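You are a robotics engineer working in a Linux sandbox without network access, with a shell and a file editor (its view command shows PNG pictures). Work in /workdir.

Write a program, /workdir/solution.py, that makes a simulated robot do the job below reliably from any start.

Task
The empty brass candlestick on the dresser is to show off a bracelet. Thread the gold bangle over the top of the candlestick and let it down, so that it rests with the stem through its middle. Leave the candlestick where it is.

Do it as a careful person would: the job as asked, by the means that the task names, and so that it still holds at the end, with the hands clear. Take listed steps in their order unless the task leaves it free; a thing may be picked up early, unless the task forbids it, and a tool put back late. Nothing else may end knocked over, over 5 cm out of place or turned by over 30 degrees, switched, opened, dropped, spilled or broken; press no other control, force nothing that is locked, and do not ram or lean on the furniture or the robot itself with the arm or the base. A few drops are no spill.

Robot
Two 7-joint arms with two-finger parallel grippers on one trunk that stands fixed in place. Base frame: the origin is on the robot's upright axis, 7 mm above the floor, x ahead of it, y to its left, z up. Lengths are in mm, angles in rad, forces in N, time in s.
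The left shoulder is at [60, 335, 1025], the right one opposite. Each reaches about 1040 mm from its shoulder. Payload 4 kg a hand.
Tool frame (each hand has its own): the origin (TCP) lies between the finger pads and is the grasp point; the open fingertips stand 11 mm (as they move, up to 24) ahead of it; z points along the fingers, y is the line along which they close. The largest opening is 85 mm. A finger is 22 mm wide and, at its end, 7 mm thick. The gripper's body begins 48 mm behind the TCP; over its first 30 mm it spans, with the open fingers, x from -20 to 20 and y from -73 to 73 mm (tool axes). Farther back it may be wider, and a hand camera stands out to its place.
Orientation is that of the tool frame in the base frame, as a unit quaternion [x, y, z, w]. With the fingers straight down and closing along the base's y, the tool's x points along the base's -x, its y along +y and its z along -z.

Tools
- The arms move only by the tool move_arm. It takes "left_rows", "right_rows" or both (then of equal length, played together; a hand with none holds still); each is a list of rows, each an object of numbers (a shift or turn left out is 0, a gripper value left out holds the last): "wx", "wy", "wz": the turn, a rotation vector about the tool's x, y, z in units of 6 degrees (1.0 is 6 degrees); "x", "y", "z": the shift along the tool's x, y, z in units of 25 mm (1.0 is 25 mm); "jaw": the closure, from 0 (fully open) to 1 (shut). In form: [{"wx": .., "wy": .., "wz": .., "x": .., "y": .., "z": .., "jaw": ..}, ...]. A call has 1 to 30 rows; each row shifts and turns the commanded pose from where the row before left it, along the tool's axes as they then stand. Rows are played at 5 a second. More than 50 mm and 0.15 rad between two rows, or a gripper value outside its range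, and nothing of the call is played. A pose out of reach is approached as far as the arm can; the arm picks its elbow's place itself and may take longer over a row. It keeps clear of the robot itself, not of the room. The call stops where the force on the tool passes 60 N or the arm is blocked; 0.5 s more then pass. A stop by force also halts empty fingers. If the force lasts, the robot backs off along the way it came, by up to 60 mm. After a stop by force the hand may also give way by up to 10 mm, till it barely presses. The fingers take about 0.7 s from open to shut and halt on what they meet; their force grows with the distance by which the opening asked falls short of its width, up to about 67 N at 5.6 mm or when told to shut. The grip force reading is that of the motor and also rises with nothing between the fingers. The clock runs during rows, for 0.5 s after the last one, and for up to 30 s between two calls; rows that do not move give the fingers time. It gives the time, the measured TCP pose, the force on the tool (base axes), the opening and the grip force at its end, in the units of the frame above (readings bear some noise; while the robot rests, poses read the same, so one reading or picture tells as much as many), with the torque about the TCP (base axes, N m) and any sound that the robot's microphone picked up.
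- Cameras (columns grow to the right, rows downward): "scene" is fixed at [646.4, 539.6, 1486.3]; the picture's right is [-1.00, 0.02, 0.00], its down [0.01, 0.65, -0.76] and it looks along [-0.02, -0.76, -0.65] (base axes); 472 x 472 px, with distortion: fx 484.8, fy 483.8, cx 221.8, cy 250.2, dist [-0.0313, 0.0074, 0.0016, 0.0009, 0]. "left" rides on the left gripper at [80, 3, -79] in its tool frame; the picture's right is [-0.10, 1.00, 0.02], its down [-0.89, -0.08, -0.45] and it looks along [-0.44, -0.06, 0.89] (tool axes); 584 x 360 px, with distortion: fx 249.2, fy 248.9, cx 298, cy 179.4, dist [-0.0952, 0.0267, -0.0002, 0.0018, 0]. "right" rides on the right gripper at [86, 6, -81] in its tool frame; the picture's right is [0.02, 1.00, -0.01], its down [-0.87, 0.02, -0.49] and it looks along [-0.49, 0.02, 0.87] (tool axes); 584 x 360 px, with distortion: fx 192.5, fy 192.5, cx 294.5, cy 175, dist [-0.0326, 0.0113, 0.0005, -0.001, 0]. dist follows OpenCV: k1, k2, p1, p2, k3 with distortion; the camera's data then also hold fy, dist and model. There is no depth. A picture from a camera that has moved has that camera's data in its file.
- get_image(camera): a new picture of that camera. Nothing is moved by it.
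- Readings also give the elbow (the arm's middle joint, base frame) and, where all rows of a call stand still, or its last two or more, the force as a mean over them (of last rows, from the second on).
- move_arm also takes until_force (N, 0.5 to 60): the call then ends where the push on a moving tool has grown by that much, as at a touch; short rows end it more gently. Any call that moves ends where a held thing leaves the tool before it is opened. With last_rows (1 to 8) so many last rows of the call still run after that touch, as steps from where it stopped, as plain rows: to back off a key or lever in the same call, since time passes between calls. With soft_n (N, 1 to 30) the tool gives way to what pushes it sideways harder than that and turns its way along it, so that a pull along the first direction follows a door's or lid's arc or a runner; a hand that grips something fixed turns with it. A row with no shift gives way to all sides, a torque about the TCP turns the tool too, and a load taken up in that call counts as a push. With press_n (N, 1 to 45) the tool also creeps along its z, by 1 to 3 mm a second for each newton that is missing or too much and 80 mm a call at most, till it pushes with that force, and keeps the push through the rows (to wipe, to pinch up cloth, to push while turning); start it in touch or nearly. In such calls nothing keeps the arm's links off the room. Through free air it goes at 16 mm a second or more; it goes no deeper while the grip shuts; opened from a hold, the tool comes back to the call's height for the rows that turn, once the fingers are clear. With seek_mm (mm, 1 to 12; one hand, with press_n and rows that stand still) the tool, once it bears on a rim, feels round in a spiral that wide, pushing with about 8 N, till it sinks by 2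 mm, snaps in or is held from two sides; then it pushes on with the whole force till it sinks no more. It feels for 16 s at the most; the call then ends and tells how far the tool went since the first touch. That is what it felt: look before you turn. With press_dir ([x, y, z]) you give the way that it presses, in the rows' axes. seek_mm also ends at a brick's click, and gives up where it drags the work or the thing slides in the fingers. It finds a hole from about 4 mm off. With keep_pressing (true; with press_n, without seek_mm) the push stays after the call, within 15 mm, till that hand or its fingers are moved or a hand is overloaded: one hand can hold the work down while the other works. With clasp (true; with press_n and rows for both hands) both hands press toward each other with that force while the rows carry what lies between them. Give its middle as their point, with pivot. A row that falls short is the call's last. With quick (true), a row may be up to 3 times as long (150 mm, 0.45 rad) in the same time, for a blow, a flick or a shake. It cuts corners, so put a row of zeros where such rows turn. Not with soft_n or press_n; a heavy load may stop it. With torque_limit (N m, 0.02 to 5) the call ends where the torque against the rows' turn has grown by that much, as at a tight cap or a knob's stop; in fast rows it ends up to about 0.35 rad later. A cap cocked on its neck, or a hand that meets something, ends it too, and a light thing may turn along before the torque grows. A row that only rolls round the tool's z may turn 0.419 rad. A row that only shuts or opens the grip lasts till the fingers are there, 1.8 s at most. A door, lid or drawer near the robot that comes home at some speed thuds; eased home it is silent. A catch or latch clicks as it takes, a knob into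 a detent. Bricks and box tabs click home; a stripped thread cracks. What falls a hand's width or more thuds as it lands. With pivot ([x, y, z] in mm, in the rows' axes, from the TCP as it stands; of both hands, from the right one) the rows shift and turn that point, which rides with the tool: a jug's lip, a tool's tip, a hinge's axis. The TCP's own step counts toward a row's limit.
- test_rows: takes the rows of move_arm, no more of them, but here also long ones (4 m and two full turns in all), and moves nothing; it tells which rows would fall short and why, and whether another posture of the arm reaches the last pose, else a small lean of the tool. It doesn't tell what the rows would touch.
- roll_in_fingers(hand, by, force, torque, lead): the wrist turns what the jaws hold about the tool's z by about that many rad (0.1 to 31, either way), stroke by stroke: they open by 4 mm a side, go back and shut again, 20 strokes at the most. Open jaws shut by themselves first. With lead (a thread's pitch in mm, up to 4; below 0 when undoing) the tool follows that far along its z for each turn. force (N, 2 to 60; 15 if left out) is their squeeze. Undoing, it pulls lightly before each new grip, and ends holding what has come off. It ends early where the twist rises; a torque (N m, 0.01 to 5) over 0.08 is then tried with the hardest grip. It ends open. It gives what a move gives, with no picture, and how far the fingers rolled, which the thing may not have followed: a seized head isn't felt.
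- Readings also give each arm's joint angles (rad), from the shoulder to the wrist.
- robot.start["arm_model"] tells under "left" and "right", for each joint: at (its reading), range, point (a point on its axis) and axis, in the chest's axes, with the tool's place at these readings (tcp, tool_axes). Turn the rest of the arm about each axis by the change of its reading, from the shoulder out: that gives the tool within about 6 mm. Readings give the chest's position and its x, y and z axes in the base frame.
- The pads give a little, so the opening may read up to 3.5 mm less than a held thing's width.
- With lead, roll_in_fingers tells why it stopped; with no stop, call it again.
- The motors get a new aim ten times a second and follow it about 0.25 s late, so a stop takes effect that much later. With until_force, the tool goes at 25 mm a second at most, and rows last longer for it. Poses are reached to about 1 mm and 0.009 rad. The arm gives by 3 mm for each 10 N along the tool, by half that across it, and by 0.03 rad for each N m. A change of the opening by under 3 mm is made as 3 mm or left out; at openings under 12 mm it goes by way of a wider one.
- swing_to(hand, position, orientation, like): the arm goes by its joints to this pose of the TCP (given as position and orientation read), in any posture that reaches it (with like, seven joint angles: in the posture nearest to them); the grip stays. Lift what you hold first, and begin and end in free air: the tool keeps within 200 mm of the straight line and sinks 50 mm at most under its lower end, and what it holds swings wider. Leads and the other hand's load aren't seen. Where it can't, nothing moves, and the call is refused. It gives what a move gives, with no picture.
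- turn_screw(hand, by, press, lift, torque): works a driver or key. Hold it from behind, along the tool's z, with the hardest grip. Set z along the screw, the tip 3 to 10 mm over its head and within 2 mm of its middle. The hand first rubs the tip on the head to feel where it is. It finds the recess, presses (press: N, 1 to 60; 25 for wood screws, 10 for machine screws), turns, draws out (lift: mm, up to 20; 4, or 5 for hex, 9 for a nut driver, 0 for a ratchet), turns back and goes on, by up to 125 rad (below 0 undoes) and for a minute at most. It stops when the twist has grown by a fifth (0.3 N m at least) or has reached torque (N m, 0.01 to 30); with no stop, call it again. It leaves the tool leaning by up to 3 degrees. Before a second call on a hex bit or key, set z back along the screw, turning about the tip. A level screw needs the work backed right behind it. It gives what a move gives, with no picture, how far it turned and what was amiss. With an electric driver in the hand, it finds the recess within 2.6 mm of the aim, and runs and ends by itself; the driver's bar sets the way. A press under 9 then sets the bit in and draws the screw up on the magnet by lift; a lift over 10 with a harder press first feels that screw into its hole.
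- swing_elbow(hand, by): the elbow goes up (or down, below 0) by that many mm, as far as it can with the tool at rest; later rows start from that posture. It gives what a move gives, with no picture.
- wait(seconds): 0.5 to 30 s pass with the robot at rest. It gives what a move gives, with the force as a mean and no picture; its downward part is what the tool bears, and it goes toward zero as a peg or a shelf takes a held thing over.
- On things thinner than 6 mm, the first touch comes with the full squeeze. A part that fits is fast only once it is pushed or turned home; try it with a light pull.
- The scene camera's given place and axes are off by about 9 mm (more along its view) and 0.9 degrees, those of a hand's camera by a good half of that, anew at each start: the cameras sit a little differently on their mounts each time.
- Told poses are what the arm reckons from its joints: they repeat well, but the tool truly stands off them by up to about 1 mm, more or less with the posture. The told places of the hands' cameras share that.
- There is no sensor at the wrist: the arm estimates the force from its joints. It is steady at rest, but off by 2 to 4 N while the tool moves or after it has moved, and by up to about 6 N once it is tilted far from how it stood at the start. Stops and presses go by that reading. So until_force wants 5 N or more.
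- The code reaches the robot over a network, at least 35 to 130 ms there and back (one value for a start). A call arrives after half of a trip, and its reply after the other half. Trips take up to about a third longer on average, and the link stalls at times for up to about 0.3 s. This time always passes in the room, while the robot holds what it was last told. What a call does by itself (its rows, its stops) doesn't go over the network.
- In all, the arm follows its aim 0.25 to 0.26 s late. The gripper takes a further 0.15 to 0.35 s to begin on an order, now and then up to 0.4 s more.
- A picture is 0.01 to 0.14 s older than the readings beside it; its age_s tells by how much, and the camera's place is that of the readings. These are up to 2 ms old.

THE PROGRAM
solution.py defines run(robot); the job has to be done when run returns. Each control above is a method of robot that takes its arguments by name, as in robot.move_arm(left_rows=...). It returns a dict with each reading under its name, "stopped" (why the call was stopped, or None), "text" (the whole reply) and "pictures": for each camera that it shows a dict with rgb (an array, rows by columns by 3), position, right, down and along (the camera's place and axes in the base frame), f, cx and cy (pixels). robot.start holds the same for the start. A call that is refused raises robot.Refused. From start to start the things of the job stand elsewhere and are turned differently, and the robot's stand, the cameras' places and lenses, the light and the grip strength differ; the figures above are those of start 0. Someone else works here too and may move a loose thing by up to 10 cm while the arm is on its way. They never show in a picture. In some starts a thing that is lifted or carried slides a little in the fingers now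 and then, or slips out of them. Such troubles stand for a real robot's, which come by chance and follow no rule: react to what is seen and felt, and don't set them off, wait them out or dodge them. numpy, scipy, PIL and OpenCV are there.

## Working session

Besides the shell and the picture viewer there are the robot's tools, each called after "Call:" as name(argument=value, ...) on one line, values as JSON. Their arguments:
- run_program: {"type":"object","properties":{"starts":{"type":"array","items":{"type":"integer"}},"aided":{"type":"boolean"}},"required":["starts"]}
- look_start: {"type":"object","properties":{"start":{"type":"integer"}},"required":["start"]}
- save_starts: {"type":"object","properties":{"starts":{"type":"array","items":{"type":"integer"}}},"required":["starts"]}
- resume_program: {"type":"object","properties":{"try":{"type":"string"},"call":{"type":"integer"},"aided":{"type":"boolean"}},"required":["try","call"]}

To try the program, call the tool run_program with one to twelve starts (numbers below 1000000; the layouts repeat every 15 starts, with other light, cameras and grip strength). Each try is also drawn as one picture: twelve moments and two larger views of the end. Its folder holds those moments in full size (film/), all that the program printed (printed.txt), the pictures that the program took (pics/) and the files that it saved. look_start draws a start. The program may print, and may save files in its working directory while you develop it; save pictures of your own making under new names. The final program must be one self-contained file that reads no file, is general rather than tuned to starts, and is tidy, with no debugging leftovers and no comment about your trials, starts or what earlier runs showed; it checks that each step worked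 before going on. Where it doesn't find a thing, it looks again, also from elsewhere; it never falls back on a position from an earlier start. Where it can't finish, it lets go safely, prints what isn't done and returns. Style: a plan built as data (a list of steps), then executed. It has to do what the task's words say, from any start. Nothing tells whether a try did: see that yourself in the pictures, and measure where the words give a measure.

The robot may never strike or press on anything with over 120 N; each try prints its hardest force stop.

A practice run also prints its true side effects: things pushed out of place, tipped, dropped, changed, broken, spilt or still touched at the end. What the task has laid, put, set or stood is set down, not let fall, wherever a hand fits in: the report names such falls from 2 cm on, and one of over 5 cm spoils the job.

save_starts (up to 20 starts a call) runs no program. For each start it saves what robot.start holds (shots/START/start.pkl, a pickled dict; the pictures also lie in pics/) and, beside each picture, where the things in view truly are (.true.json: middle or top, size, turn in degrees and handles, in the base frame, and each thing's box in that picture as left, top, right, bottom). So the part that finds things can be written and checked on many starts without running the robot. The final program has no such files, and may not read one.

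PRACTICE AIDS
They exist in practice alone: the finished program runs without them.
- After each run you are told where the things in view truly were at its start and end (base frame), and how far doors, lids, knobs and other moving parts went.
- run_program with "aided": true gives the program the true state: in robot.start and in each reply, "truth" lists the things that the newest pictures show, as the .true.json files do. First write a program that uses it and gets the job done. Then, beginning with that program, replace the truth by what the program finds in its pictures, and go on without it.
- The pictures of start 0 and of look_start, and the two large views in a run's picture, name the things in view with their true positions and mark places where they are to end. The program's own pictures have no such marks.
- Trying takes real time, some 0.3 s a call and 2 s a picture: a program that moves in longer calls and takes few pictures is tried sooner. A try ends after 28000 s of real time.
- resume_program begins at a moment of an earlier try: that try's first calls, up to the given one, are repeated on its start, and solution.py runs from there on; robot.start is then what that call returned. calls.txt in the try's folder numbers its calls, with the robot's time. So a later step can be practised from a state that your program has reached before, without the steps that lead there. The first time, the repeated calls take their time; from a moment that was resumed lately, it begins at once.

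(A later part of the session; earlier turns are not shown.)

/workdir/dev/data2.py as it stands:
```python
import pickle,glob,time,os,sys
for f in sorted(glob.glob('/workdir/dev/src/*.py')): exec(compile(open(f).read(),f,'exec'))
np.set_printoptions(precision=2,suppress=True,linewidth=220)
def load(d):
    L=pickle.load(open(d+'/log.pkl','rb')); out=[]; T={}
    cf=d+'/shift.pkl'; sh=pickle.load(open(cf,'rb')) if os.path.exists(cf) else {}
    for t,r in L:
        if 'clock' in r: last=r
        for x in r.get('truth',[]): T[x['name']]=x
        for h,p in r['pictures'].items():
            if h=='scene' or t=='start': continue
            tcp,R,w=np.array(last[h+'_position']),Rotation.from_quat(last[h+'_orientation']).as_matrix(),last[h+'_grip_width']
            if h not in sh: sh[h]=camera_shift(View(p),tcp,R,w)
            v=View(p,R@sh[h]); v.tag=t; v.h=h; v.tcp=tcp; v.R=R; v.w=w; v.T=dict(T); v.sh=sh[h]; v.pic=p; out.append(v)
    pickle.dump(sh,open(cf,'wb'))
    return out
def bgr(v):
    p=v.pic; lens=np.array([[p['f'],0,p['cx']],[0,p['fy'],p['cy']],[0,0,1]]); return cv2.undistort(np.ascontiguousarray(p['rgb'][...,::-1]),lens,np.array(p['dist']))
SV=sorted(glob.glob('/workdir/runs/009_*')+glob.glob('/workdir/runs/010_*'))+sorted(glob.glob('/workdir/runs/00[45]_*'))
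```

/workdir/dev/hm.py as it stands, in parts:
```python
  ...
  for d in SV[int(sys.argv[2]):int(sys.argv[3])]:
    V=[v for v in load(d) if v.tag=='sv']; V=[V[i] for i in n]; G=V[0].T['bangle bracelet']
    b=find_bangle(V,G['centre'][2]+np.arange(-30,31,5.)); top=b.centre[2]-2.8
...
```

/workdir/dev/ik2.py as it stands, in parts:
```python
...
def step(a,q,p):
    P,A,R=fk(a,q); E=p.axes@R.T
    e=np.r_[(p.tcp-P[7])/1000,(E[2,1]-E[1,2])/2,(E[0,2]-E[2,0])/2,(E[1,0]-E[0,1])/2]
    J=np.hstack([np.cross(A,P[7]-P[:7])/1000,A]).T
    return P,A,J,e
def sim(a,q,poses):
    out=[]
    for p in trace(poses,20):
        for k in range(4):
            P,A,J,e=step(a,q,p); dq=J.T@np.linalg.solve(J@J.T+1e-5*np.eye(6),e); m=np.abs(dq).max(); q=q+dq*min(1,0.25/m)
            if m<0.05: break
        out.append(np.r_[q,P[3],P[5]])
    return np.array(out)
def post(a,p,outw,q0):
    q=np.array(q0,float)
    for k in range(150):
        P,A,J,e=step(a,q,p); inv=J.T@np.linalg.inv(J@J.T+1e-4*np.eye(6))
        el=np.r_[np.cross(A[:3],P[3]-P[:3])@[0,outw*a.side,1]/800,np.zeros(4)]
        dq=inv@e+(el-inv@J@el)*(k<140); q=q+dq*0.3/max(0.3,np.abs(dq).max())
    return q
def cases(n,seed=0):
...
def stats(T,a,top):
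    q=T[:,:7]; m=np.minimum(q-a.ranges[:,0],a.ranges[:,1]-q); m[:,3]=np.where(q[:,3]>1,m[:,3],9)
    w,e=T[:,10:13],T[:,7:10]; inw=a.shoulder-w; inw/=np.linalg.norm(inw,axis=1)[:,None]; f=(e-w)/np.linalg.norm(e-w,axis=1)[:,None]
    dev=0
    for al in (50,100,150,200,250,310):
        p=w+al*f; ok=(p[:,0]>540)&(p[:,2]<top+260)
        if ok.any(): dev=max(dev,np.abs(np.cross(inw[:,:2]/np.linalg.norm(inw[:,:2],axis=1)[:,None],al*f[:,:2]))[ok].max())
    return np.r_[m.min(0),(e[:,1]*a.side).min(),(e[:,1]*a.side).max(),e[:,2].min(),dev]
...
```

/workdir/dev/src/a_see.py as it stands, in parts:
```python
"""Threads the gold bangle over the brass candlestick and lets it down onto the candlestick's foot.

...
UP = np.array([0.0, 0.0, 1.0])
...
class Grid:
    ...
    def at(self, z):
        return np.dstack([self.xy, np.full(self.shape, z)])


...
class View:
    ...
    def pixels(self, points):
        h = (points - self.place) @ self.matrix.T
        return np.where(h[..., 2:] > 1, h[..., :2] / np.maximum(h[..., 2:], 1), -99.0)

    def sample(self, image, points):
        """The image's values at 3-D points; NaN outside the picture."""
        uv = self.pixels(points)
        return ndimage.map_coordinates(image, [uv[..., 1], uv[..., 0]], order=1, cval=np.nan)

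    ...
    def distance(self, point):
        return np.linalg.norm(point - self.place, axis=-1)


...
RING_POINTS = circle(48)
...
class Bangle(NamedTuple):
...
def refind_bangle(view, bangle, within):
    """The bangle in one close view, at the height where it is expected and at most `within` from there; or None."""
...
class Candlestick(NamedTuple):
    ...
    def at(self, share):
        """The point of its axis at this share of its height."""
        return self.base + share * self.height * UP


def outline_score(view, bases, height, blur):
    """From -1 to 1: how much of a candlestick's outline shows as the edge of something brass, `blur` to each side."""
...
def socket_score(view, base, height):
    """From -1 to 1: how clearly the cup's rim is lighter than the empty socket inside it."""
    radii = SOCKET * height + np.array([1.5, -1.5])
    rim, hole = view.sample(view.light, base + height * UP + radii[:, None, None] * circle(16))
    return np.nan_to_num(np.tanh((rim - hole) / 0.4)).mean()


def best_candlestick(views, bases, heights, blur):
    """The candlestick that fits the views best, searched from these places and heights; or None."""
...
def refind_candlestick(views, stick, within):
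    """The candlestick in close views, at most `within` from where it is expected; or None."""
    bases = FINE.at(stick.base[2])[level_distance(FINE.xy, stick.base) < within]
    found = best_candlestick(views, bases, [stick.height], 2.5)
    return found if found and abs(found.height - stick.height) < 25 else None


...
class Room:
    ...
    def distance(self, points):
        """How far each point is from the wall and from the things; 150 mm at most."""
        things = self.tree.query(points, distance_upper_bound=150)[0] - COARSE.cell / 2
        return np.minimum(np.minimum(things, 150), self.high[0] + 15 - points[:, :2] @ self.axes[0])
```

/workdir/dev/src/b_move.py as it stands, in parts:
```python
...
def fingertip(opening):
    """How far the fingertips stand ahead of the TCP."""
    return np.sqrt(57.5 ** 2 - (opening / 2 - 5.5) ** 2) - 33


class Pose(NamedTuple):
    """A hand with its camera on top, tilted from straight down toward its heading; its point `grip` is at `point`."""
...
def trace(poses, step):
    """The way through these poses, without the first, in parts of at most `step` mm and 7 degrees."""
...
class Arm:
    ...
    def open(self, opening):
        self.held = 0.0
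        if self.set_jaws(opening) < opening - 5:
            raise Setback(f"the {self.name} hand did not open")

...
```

```bash
cd /workdir/dev && cat > ik3.py <<'E'
from ik2 import *
def swivel(T,a):
    w,e=T[:,10:13]-a.shoulder,T[:,7:10]-a.shoulder; u=w/np.linalg.norm(w,axis=1)[:,None]
    s=np.cross(UP,u); s/=np.linalg.norm(s,axis=1)[:,None]; v=np.cross(u,s)
    return np.degrees(np.arctan2((e*s).sum(1)*a.side,(e*v).sum(1))),(e*s).sum(1)*a.side
def ev(cfg):
    x,y,z,hd,tilt=cfg
    pk={a:Pose(np.array([x,y*a.side,z],float),-hd*a.side,tilt) for a in (l,r)}
    O=(-.6,-.3,-.15,0,.15,.3,.45,.6,.8,1,2)
    Q={a:[post(a,pk[a],o,[-o,.5,-o,1.6,0,.5,0]) for o in O] for a in (l,r)}
    res=[]
    for c,h,hw,cw,top in C:
        row=[]
        for q in Q[c]:
            T=sim(c,q,[pk[c]]+cw); sw,off=swivel(T,c); s=stats(T,c,top)
            F=T.copy(); F[:,4]-=np.pi*np.sign(np.median(F[:,4])); F[:,6]-=np.pi*np.sign(np.median(F[:,6])); sf=stats(F,c,top)
            row.append((s[:7].min(),sf[:7].min(),np.abs(off).max(),s[10],s[9]-top))
        res.append(row)
    res=np.array(res); s=str(cfg)+'\n'+str(np.array(Q[l]))
    for n,ok in (('one branch',res[...,0]>.05),('both',res[...,:2].max(-1)>.05)):
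        cost=np.where(ok,res[...,2],999); i=cost.argmin(1); b=res[np.arange(len(res)),i]
        s+=f'\n  {n}: infeasible {(~ok.any(1)).sum()} off {np.percentile(b[:,2],[50,90,100]).round()} dev {np.percentile(b[:,3],[50,90,100]).round()} elbow above top {np.percentile(b[:,4],[0,10,50]).round()} chosen {np.bincount(i)}'
    return s
if __name__=='__main__':
    with Pool(2) as p:
        for s in p.imap(ev,[(520,300,1300,10,20),(540,350,1300,5,10)]): print(s,flush=True)
E
time OMP_NUM_THREADS=1 python -W ignore ik3.py
```

```text
(520, 300, 1300, 10, 20)
[[ 0.84  0.4   1.6   0.9  -0.72  1.9   0.53]
 [ 0.75  0.28  1.19  0.89 -0.45  1.8   0.38]
 [ 0.46  0.21  0.65  0.88 -0.24  1.75  0.25]
 [ 0.06  0.19  0.05  0.87 -0.07  1.73  0.14]
 [-0.31  0.23 -0.53  0.85  0.12  1.74  0.03]
 [-0.54  0.3  -1.    0.84  0.33  1.76 -0.09]
 [-0.62  0.37 -1.26  0.84  0.49  1.8  -0.18]
 [-0.64  0.42 -1.41  0.84  0.61  1.83 -0.24]
 [-0.64  0.47 -1.55  0.84  0.72  1.87 -0.3 ]
 [-0.64  0.5  -1.64  0.84  0.79  1.9  -0.33]
 [-0.61  0.58 -1.82  0.84  0.97  1.98 -0.41]]
  one branch: infeasible 0 off [ 97. 180. 218.] dev [  7.  55. 108.] elbow above top [175. 276. 366.] chosen [ 2 24 25 22 24 13  8  1  0  1]
  both: infeasible 0 off [ 97. 173. 216.] dev [ 6. 37. 93.] elbow above top [175. 275. 369.] chosen [ 1 22 32 22 22 12  6  2  0  1]
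(540, 350, 1300, 5, 10)
[[ 0.23  0.51  1.07  0.43 -0.71  2.17  0.34]
 [ 0.14  0.47  0.7   0.43 -0.46  2.13  0.27]
 [ 0.06  0.46  0.42  0.42 -0.29  2.11  0.22]
 [-0.03  0.46  0.1   0.41 -0.09  2.1   0.15]
 [-0.12  0.47 -0.22  0.4   0.11  2.1   0.09]
 [-0.2   0.49 -0.52  0.39  0.31  2.11  0.03]
 [-0.25  0.52 -0.76  0.39  0.48  2.13 -0.02]
 [-0.27  0.54 -0.94  0.39  0.62  2.15 -0.06]
 [-0.29  0.57 -1.12  0.38  0.76  2.17 -0.09]
 [-0.3   0.58 -1.24  0.38  0.86  2.18 -0.11]
 [-0.31  0.63 -1.52  0.38  1.1   2.23 -0.16]]
  one branch: infeasible 17 off [105. 200. 264.] dev [ 6. 45. 99.] elbow above top [175. 267. 364.] chosen [17 12 26 17 22 16  7  2  1]
  both: infeasible 17 off [ 97. 189. 264.] dev [ 6. 37. 99.] elbow above top [175. 268. 371.] chosen [17 11 37 17 19 13  4  2]
real	0m20.876s
user	0m40.405s
sys	0m0.090s
```

```bash
cd /workdir/dev && cat > ik4.py <<'E'
from ik3 import *
def simc(a,q,poses):
    out=[]; worst=0
    for p in trace(poses,25):
        for k in range(12):
            P,A,J,e=step(a,q,p)
            if np.abs(e).max()<5e-4: break
            for _ in range(3):
                dq=J.T@np.linalg.solve(J@J.T+1e-4*np.eye(6),e)
                bad=((q<=a.ranges[:,0]+1e-6)&(dq<0))|((q>=a.ranges[:,1]-1e-6)&(dq>0))
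                if not bad.any(): break
                J=J*~bad
            m=np.abs(dq).max(); q=np.clip(q+dq*min(1,0.25/m),*a.ranges.T)
        worst=max(worst,np.linalg.norm(e[:3])*1000+np.linalg.norm(e[3:])*100)
        out.append(np.r_[q,P[3],P[5]])
    return np.array(out),worst
C=cases(200,1)
def ev(o):
    pk={a:Pose(np.array([520,300*a.side,1300],float),-10*a.side,20) for a in (l,r)}
    Q={a:post(a,pk[a],o,[-o,.5,-o,1.6,0,.5,0]) for a in (l,r)}
    res=[]
    for c,h,hw,cw,top in C:
        T,w=simc(c,Q[c],[pk[c]]+cw); sw,off=swivel(T,c); s=stats(T,c,top)
        res.append((w,np.abs(off).max(),s[10],s[9]-top,s[7],s[8]))
    b=np.array(res)
    return f'{o}: short {(b[:,0]>3).sum()} off {np.percentile(b[:,1],[50,90,100]).round()} dev {np.percentile(b[:,2],[50,90,100]).round()} elbow above top {np.percentile(b[:,3],[0,10,50]).round()} y {np.percentile(b[:,4],[0,10]).round()} {np.percentile(b[:,5],[90,100]).round()}'
if __name__=='__main__':
    with Pool(2) as p:
        for s in p.imap(ev,[-.15,0,.15,.3,.6,1]): print(s,flush=True)
E
time OMP_NUM_THREADS=1 python -W ignore ik4.py
```

```text
-0.15: short 0 off [150. 241. 285.] dev [  5.  65. 114.] elbow above top [162. 279. 341.] y [-91. -65.] [444. 596.]
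0: short 1 off [175. 250. 294.] dev [  9.  70. 116.] elbow above top [144. 268. 328.] y [-88. -51.] [530. 679.]
0.15: short 2 off [161. 252. 304.] dev [  7.  78. 114.] elbow above top [146. 261. 338.] y [-65.  -8.] [569. 668.]
0.3: short 0 off [156. 230. 305.] dev [  9.  76. 113.] elbow above top [180. 253. 351.] y [-67.  40.] [552. 702.]
0.6: short 0 off [182. 236. 289.] dev [ 16.  77. 114.] elbow above top [155. 241. 337.] y [-85.  64.] [571. 695.]
1: short 0 off [229. 291. 314.] dev [ 31.  87. 114.] elbow above top [134. 202. 281.] y [ 21. 154.] [606. 720.]
real	0m13.715s
user	0m25.639s
sys	0m0.190s
```

```bash
cd /workdir/dev && cat > lu.py <<'E'
from data2 import *
d=sys.argv[1]; tag=sys.argv[2]
V=[v for v in load('/workdir/runs/'+d) if v.tag.startswith(tag)]
sel=eval(sys.argv[3]) if len(sys.argv)>3 else range(len(V))
print(len(V)); ims=[]
for i in sel:
    v=V[i]; im=bgr(v); b=v.T['bangle bracelet']; c=v.T['candlestick']
    print(i,v.tcp,b.get('middle'),{k:b[k] for k in b if k not in('middle','name','box')},c['middle'], 'ring in tool',(np.array(b['middle'])-v.tcp)@v.R)
    cv2.putText(im,str(i),(5,20),0,.7,(0,255,0),2); ims.append(im)
while len(ims)%3: ims.append(ims[0]*0)
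cv2.imwrite('a.png',np.vstack([np.hstack(ims[i:i+3]) for i in range(0,len(ims),3)]))
E
python lu.py 012_start6 "bring it over"
```

```text
11Traceback (most recent call last):
  File "/workdir/dev/lu.py", line 8, in <module>
    print(i,v.tcp,b.get('middle'),{k:b[k] for k in b if k not in('middle','name','box')},c['middle'], 'ring in tool',(np.array(b['middle'])-v.tcp)@v.R)
                                                                                         ~^^^^^^^^^^
KeyError: 'middle'
```

View /workdir/dev/a.png

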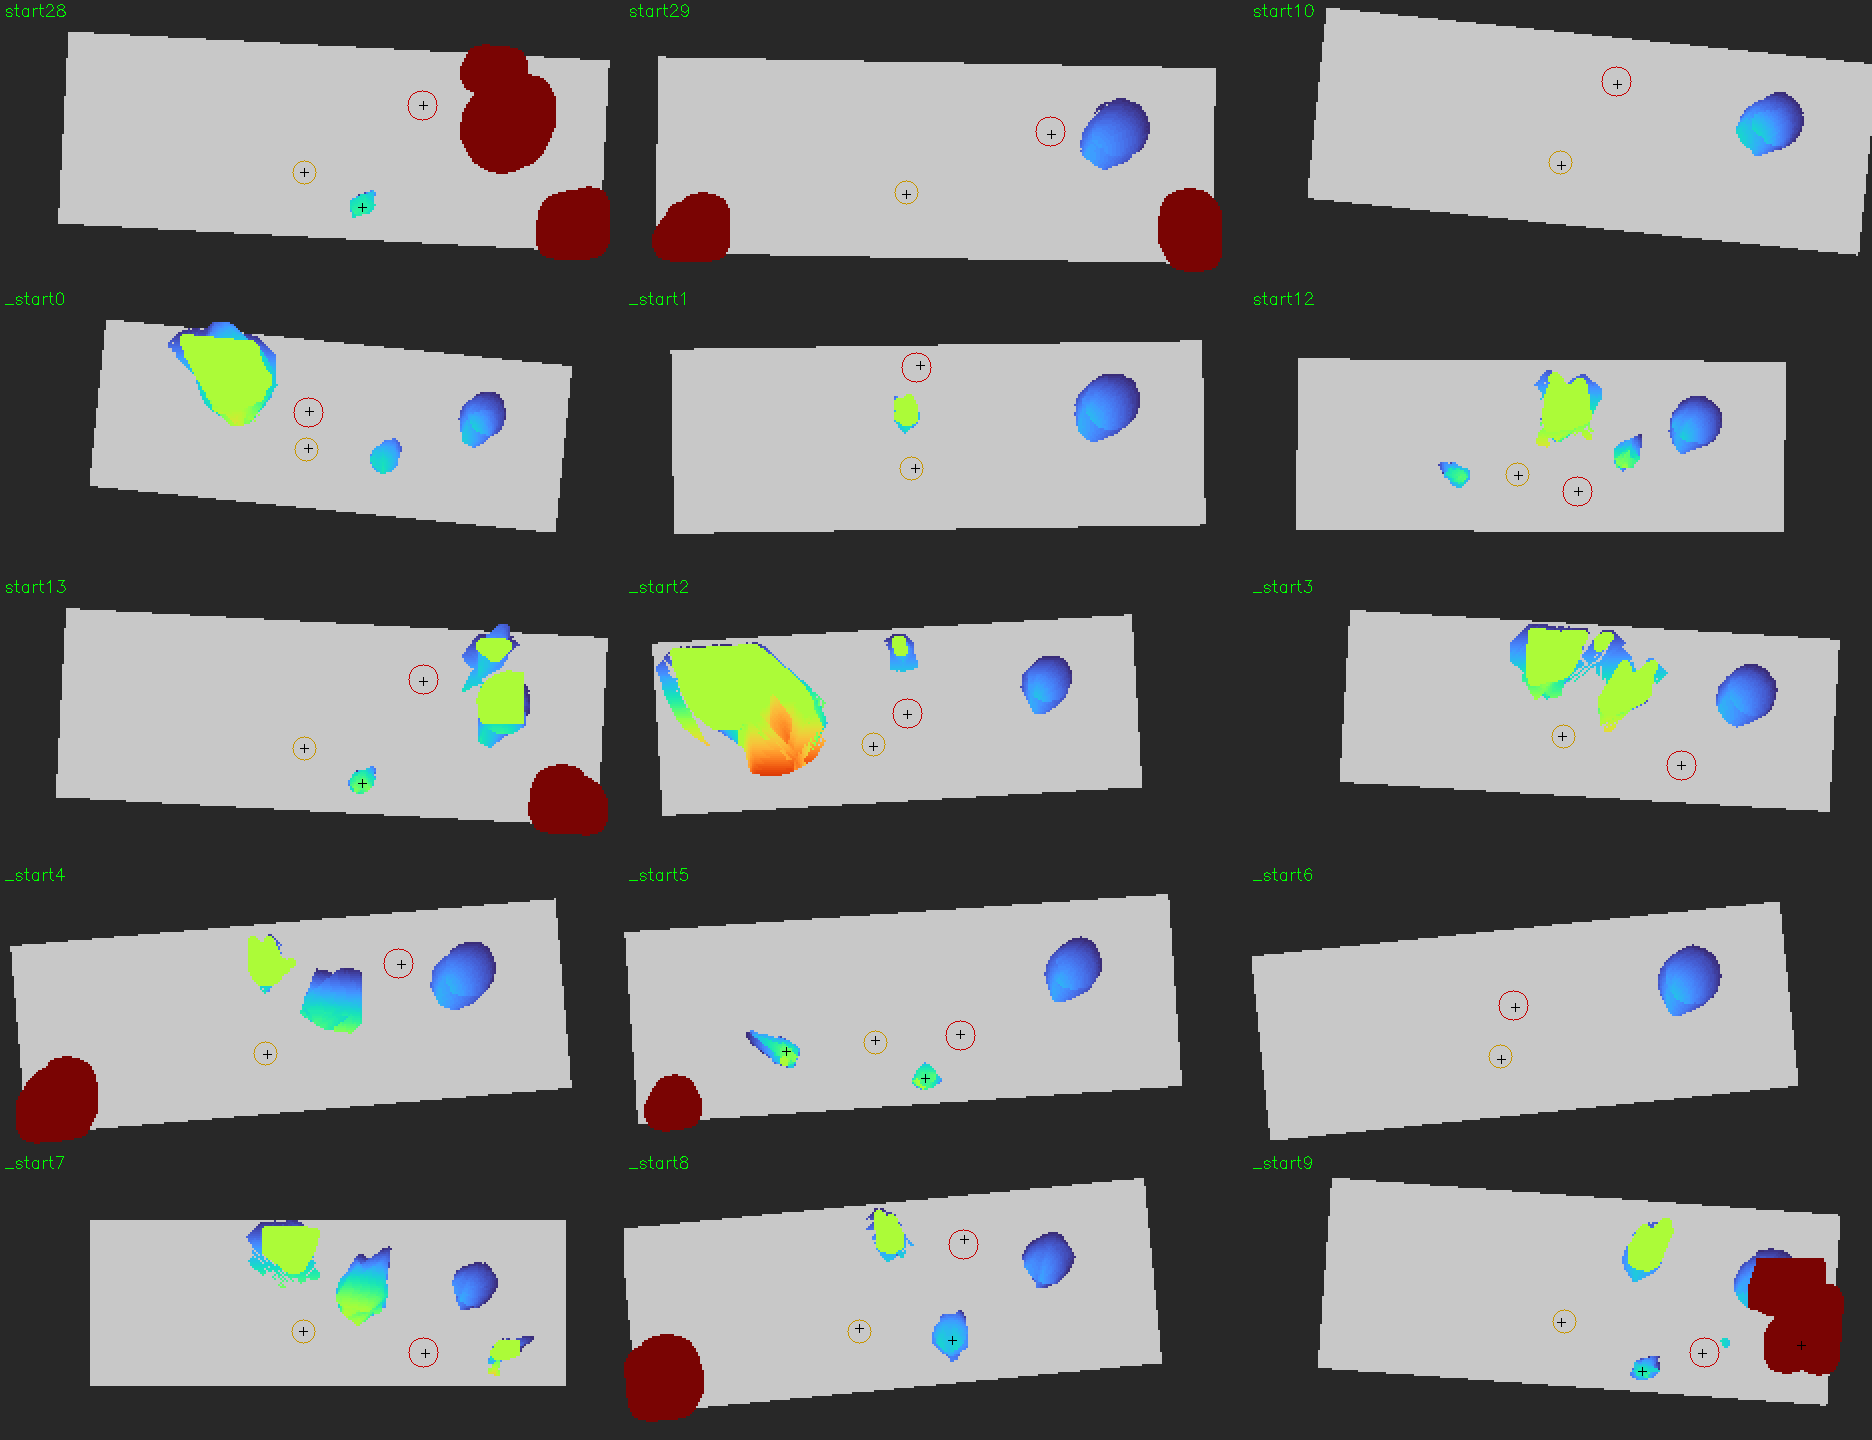

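```bash
cd /workdir/dev && python - <<'E'
from data2 import *
V=load('/workdir/runs/012_start6'); print(V[-1].T)
E
cat t2.py | head -30
```

```text
{'bangle bracelet': {'name': 'bangle bracelet', 'centre': [799.0, 112.0, 838.0], 'size': [69.0, 6.0, 69.0], 'yaw': 18.0, 'tilt': 90, 'foot_top_z': [835.0, 841.0]}, 'candlestick': {'name': 'candlestick', 'centre': [801.0, 111.0, 927.0], 'size': [78.0, 78.0, 205.0], 'yaw': -22.0, 'tilt': 0, 'foot_top_z': [824.0, 1029.0]}, 'dish': {'name': 'dish', 'centre': [855.0, -323.0, 847.0], 'size': [137.0, 130.0, 45.0], 'yaw': 6.0, 'tilt': 0, 'foot_top_z': [824.0, 870.0]}, 'top left far dresser drawer': {'name': 'top left far dresser drawer', 'centre': [657.0, 408.0, 661.0], 'handles': [[482.0, 390.0, 768.0]], 'moves': 'slides', 'axis': [-0.99, -0.1, 0.0], 'now': 0.0, 'shut_open': [0.0, 356.0]}, 'top right far dresser drawer': {'name': 'top right far dresser drawer', 'centre': [724.0, -252.0, 661.0], 'handles': [[549.0, -270.0, 768.0]], 'moves': 'slides', 'axis': [-0.99, -0.1, 0.0], 'now': 0.0, 'shut_open': [0.0, 356.0]}}
from data2 import *
for d in sorted(glob.glob('/workdir/runs/00[458]_*')):
    V=load(d); s=d[-12:]
    for tags in(['over1'],['over2'],['over'],['over2','over'],['in']):
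        W=[v for v in V if v.tag in tags]
        if not W: continue
        C=W[0].T['candlestick']; z0,z1=C['foot_top_z']
        c=refind_candlestick(W,Candlestick(np.r_[C['centre'][0]+30,C['centre'][1]-40,z0],z1-z0-8),130)
        s+=f" | {None if c is None else np.r_[c.base[:2]-C['centre'][:2],c.at(1)[2]-z1].round(1)} {refind_candlestick.score:.2f}"
    print(s)
```

```bash
cd /workdir/dev && cat > lu.py <<'E'
from data2 import *
d=sys.argv[1]; tag=sys.argv[2]
V=[v for v in load('/workdir/runs/'+d) if v.tag.startswith(tag)]
sel=eval(sys.argv[3]) if len(sys.argv)>3 else range(len(V))
print(len(V)); ims=[]
for i in sel:
    v=V[i]; im=bgr(v); b=v.T['bangle bracelet']; c=v.T['candlestick']
    print(i,v.tcp,b['centre'],b['tilt'],c['centre'],c['foot_top_z'], 'ring in tool',(np.array(b['centre'])-v.tcp)@v.R)
    cv2.putText(im,str(i),(5,20),0,.7,(0,255,0),2); ims.append(im)
while len(ims)%3: ims.append(ims[0]*0)
cv2.imwrite('a.png',np.vstack([np.hstack(ims[i:i+3]) for i in range(0,len(ims),3)]))
E
python lu.py 012_start6 "bring it over" "range(6)"
```

```text
11
0 [ 777.6  123.8 1095.8] [784.0, 122.0, 1089.0] 91 [801.0, 111.0, 927.0] [824.0, 1029.0] ring in tool [-3.01 -0.09  9.02]
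1 [ 793.5  114.  1063.6] [800.0, 112.0, 1057.0] 91 [801.0, 111.0, 927.0] [824.0, 1029.0] ring in tool [-2.83  0.07  9.04]
2 [ 644.8  158.8 1159. ] [651.0, 157.0, 1153.0] 91 [801.0, 111.0, 927.0] [824.0, 1029.0] ring in tool [-2.39 -0.03  8.48]
3 [ 771.5  121.  1097.6] [777.0, 119.0, 1091.0] 91 [801.0, 111.0, 927.0] [824.0, 1029.0] ring in tool [-3.25  0.31  8.19]
4 [ 795.   113.  1061.9] [800.0, 111.0, 1055.0] 91 [801.0, 111.0, 927.0] [824.0, 1029.0] ring in tool [-3.74  0.46  7.9 ]
5 [ 645.9  157.3 1156.8] [651.0, 156.0, 1151.0] 91 [801.0, 111.0, 927.0] [824.0, 1029.0] ring in tool [-2.73 -0.22  7.34]
```

View /workdir/dev/a.png

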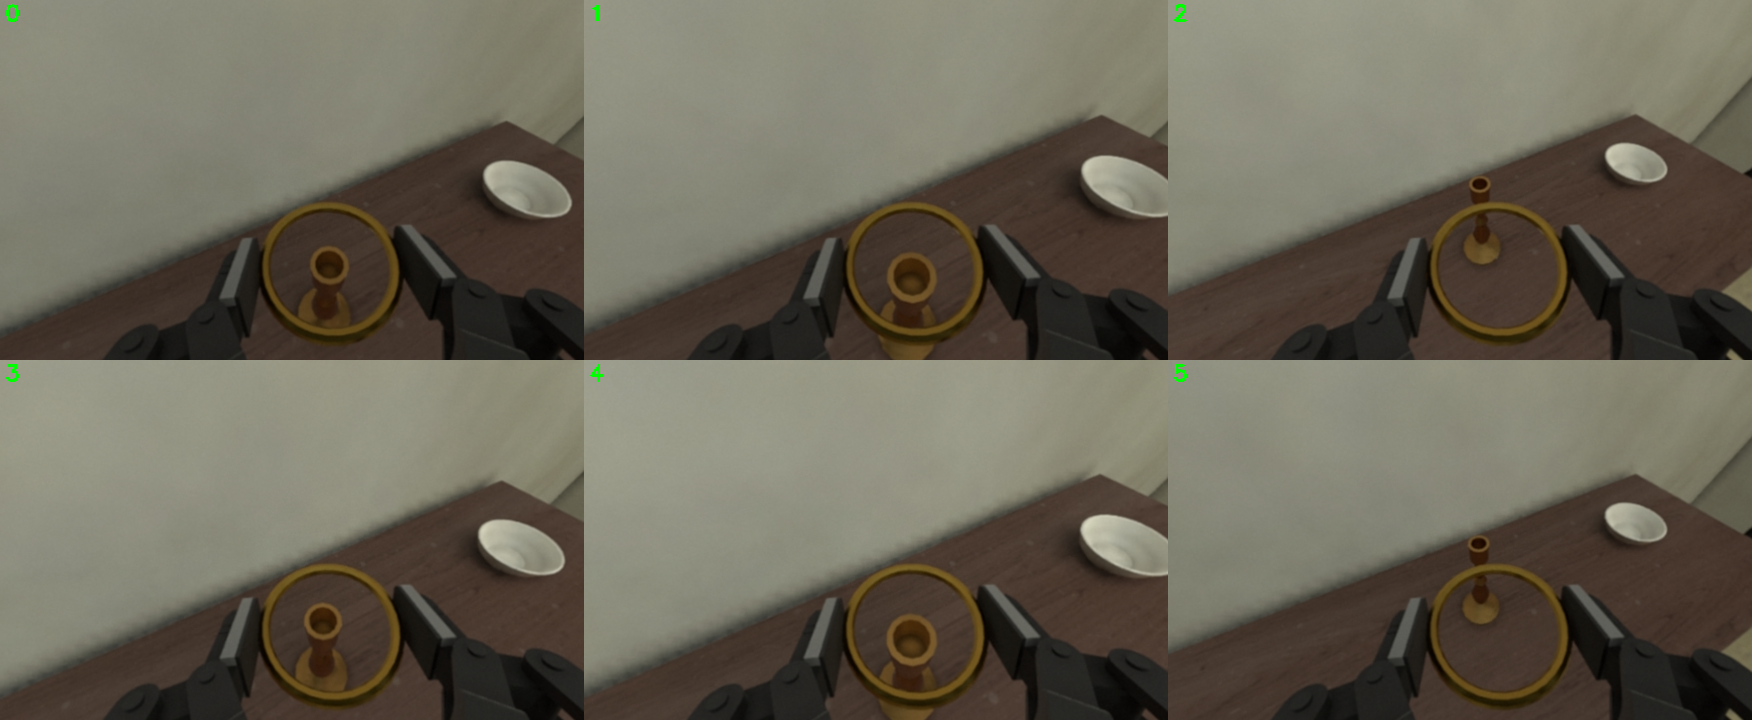

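```bash
cd /workdir/dev && cat > t3.py <<'E'
from data2 import *
import re
def blank(v):
    b=v.T['bangle bracelet']; R=(b['size'][0]-b['size'][1])/2
    held=Bangle(v.tcp+v.R@np.array([-3,0,fingertip(b['size'][0])-10]),R); h2=refind_bangle(v,held,12); s=refind_bangle.score; held=h2 or held
    outline=v.pixels(held.centre+held.radius*RING_POINTS).round().astype(np.int32)
    cov=cv2.polylines(np.zeros(v.gold.shape,np.uint8),[outline],True,1,int(1.5*held.thickness*v.f/v.distance(held.centre)))>0
    v.gold[cov]=v.light[cov]=np.nan; return held.centre-b['centre'],s
if __name__=='__main__':
  for d in sorted(glob.glob('/workdir/runs/'+sys.argv[1]+'_*')):
    V=[v for v in load(d) if v.tag.startswith('bring it over')]
    if not V: continue
    m=re.findall(r'hand it over.*?Candlestick\(base=array\((\[.*?\])\), height=np.float64\((.*?)\)',open(d+'/out.txt').read(),re.S)[-1]
    st=Candlestick(np.array(eval(m[0])),float(m[1]))
    C=V[0].T['candlestick']; z0,z1=C['foot_top_z']; tr=Candlestick(np.r_[C['centre'][:2],z0],z1-z0)
    e=[blank(v) for v in V[:2]]
    err=lambda c: None if c is None else (c.at(1)-tr.at(1)).round(1)
    c1=refind_candlestick(V[:1],st,140); s1=best_candlestick.score; c2=refind_candlestick(V[:2],c1,6); s2=best_candlestick.score
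    print(d[-11:],V[0].h[0],'survey',err(st),'one',err(c1),f'{s1:.2f}','two',err(c2),f'{s2:.2f}','v1 outline %.2f socket %.2f'%(outline_score(V[1],c2.base,c2.height,4),socket_score(V[1],c2.base,c2.height)),'ring',e[1][0].round(1),round(e[1][1],2))
E
python t3.py "01[12]"
```

```text
011_start30 l survey [-3.2 -2.4  1.6] one [-1.4  0.   0.2] 0.69 two [-0.4 -0.8  0.1] 0.63 v1 outline 0.32 socket 0.91 ring [0.5 0.  0.3] 0.79
011_start31 r survey [2.7 0.6 0.1] one [-0.9 -0.3 -0.5] 0.62 two [-0.4 -0.3 -1.3] 0.64 v1 outline 0.42 socket 0.91 ring [ 0.8 -0.4  6. ] 0.7
011_start40 r survey [ 3.4  2.  -0.8] one [ 0.3  0.2 -0.5] 0.61 two [-0.6  0.1  1.8] 0.61 v1 outline 0.40 socket 0.91 ring [ 0.5  1.  -0. ] 0.75
/012_start0 r survey [0.  3.  7.9] one [ 1.2  1.4 -2.7] 0.69 two [ 1.3  1.1 -2.6] 0.67 v1 outline 0.45 socket 0.90 ring [-0.6 -0.5  2.7] 0.69
/012_start1 r survey [-3.8  9.  -4.2] one [-1.1 -0.2  0.2] 0.76 two [-0.5 -0.6  0.2] 0.69 v1 outline 0.37 socket 0.89 ring [0.8 0.2 2. ] 0.68
012_start11 r survey [-2.4 -2.7  5.5] one [-2.5 -0.8  4.8] 0.64 two [ 0.3  0.2 -1.2] 0.62 v1 outline 0.38 socket 0.84 ring [ 0.2 -0.3  1.9] 0.86
012_start12 l survey [-1.   2.7 -3.3] one [ 0.7  0.5 -1.1] 0.69 two [-0.5  1.1  1.7] 0.66 v1 outline 0.33 socket 0.92 ring [ 0.3 -0.   1.7] 0.76
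/012_start2 r survey [3.  0.4 4.4] one [1.7 1.  1.8] 0.63 two [5.6 2.8 5. ] 0.31 v1 outline 0.39 socket 0.07 ring [ 1.6  0.1 -0.3] 0.56
/012_start3 r survey [-0.3  0.8  2.4] one [-1.2  1.   1.2] 0.68 two [-0.5  0.2  0.3] 0.66 v1 outline 0.42 socket 0.92 ring [0.2 0.7 1.8] 0.72
/012_start4 r survey [3.2 4.7 3.1] one [ 1.9  0.4 -1.1] 0.64 two [ 1.5  0.5 -0.8] 0.63 v1 outline 0.43 socket 0.86 ring [1.  0.3 1. ] 0.77
/012_start6 l survey [4.5 2.7 2.2] one [-0.6  1.5  4.1] 0.63 two [0.7 0.8 1.2] 0.58 v1 outline 0.30 socket 0.90 ring [0.4 0.1 0.9] 0.89
/012_start7 r survey [1.  3.4 9.6] one [ 1.1  0.3 -1.3] 0.81 two [ 1.1  0.3 -1.2] 0.70 v1 outline 0.33 socket 0.93 ring [ 0.4 -0.5  1.6] 0.75
/012_start8 r survey [-6.3  1.6  7.2] one [-1.9  1.   3.7] 0.71 two [-1.2  0.4  2.8] 0.65 v1 outline 0.32 socket 0.90 ring [ 217.  -260.   215.8] 0.73
/012_start9 r survey [ 0.1 -3.3 -1.6] one [-0.3 -0.2 -1.2] 0.65 two [-0.3 -0.1 -1.3] 0.61 v1 outline 0.36 socket 0.88 ring [-0.8 -0.4  4.9] 0.62
```

```bash
cd /workdir/dev && cat > ins.py <<'E'
from data2 import *
ims=[]
for d in sorted(glob.glob('/workdir/runs/'+sys.argv[1]+'_*')):
    V=[v for v in load(d) if v.tag.startswith(sys.argv[2])]
    for v in V[-int(sys.argv[3]) if len(sys.argv)>3 else -1:]:
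        C=v.T['candlestick']; z0,z1=C['foot_top_z']; b=np.r_[C['centre'][:2],z0+10]
        u=v.pixels(b); h=int(62*v.f/v.distance(b)); im=cv2.copyMakeBorder(bgr(v),200,200,200,200,0); x,y=(u+200).astype(int)
        im=cv2.resize(im[y-h:y+h,x-h:x+h],(360,360),interpolation=cv2.INTER_CUBIC); im=(im*min(3,230/np.percentile(im,99.5))).clip(0,255).astype(np.uint8)
        cv2.putText(im,d[-11:]+v.h[0],(5,20),0,.6,(0,255,0),1); ims.append(im)
while len(ims)%5: ims.append(ims[0]*0)
cv2.imwrite('a.png',np.vstack([np.hstack(ims[i:i+5]) for i in range(0,len(ims),5)]))
E
python ins.py "01[12]" "see that"
```

```text
(no output)
```

View /workdir/dev/a.png

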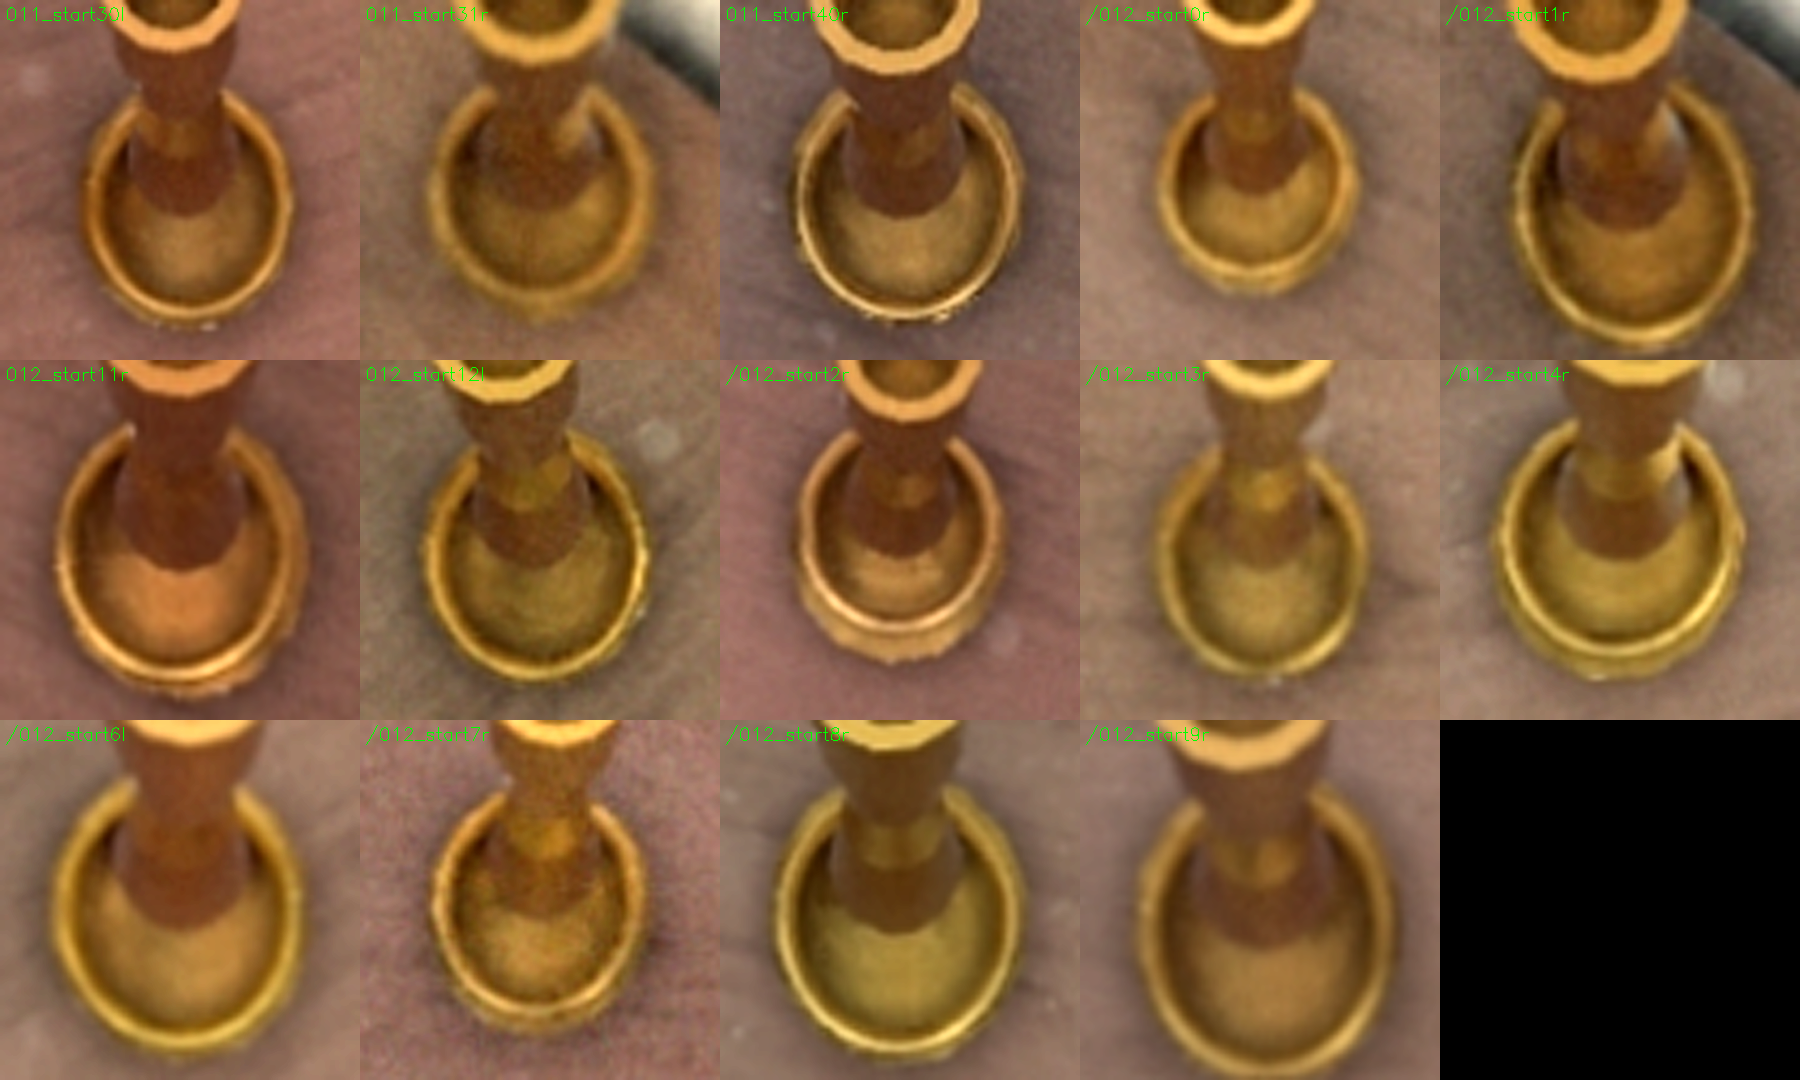

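```bash
cd /workdir/dev && cat > t4.py <<'E'
from data2 import *
def collar(view,stick):
    away=(stick.base-view.place)[:2]; pts=RING_POINTS[RING_POINTS[:,:2]@away<0.6*np.linalg.norm(away)]
    centres=stick.at(0.065)+np.mgrid[-9:9.1:1,-9:9.1:1,0:1].reshape(3,-1).T[:,None]
    out=[]
    for r in np.linspace(.13,.18,8)*stick.height:
        crest,shade=(view.sample(view.light,centres+k*r*pts) for k in (1,0.83))
        out.append(np.nan_to_num(np.tanh((crest-shade)/0.2)).mean(1).max())
    return max(out)
if __name__=='__main__':
  for pat,tags in (('01[12]',('see that',)),('00[458]',('over',))):
    for d in sorted(glob.glob('/workdir/runs/'+pat+'_*')):
        s=d[-12:]
        for v in load(d):
            if v.tag.startswith(tags):
                C=v.T['candlestick']; z0,z1=C['foot_top_z']; tr=Candlestick(np.r_[C['centre'][:2],z0],z1-z0)
                s+=f' {v.tag[:8]} {collar(v,tr):.2f}'
        print(s)
E
python t4.py; python ins.py "005" "over" 1
```

```text
/011_start30 see that 1.00
/011_start31 see that 0.98
/011_start40 see that 0.99
s/012_start0 see that 0.95
s/012_start1 see that 0.99
/012_start11 see that 0.99
/012_start12 see that 1.00
s/012_start2 see that 0.99
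s/012_start3 see that 0.96
s/012_start4 see that 0.99
s/012_start5
s/012_start6 see that 0.99
s/012_start7 see that 0.98
s/012_start8 see that 1.00
s/012_start9 see that 0.99
/004_start10 over1 0.24 over2 0.26 over 0.47
s/005_start0 over1 0.22 over2 0.35 over 0.43
s/005_start1 over1 0.42 over2 0.37 over 0.40
/005_start12 over1 0.30 over2 0.33 over 0.57
/005_start13 over1 0.29 over2 0.27 over 0.48
s/005_start2 over1 0.30 over2 0.30 over 0.59
s/005_start3 over1 0.27 over2 0.28 over 0.46
s/005_start4 over1 0.25 over2 0.21 over 0.45
s/005_start5 over1 0.27 over2 0.25 over 0.63
s/005_start6 over1 0.26 over2 0.27 over 0.39
s/005_start7 over1 0.26 over2 0.24 over 0.38
s/005_start8 over1 0.28 over2 0.26 over 0.51
s/005_start9 over1 0.35 over2 0.35 over 0.56
s/008_start1 over1 0.27 over2 0.29 over 0.40
/008_start12 over1 0.29 over2 0.29 over 0.52
s/008_start3 over1 0.48 over2 0.45 over 0.38
s/008_start4 over1 0.23 over2 0.22 over 0.45
s/008_start6 over1 0.26 over2 0.24 over 0.45
s/008_start9 over1 0.35 over2 0.32 over 0.53
```

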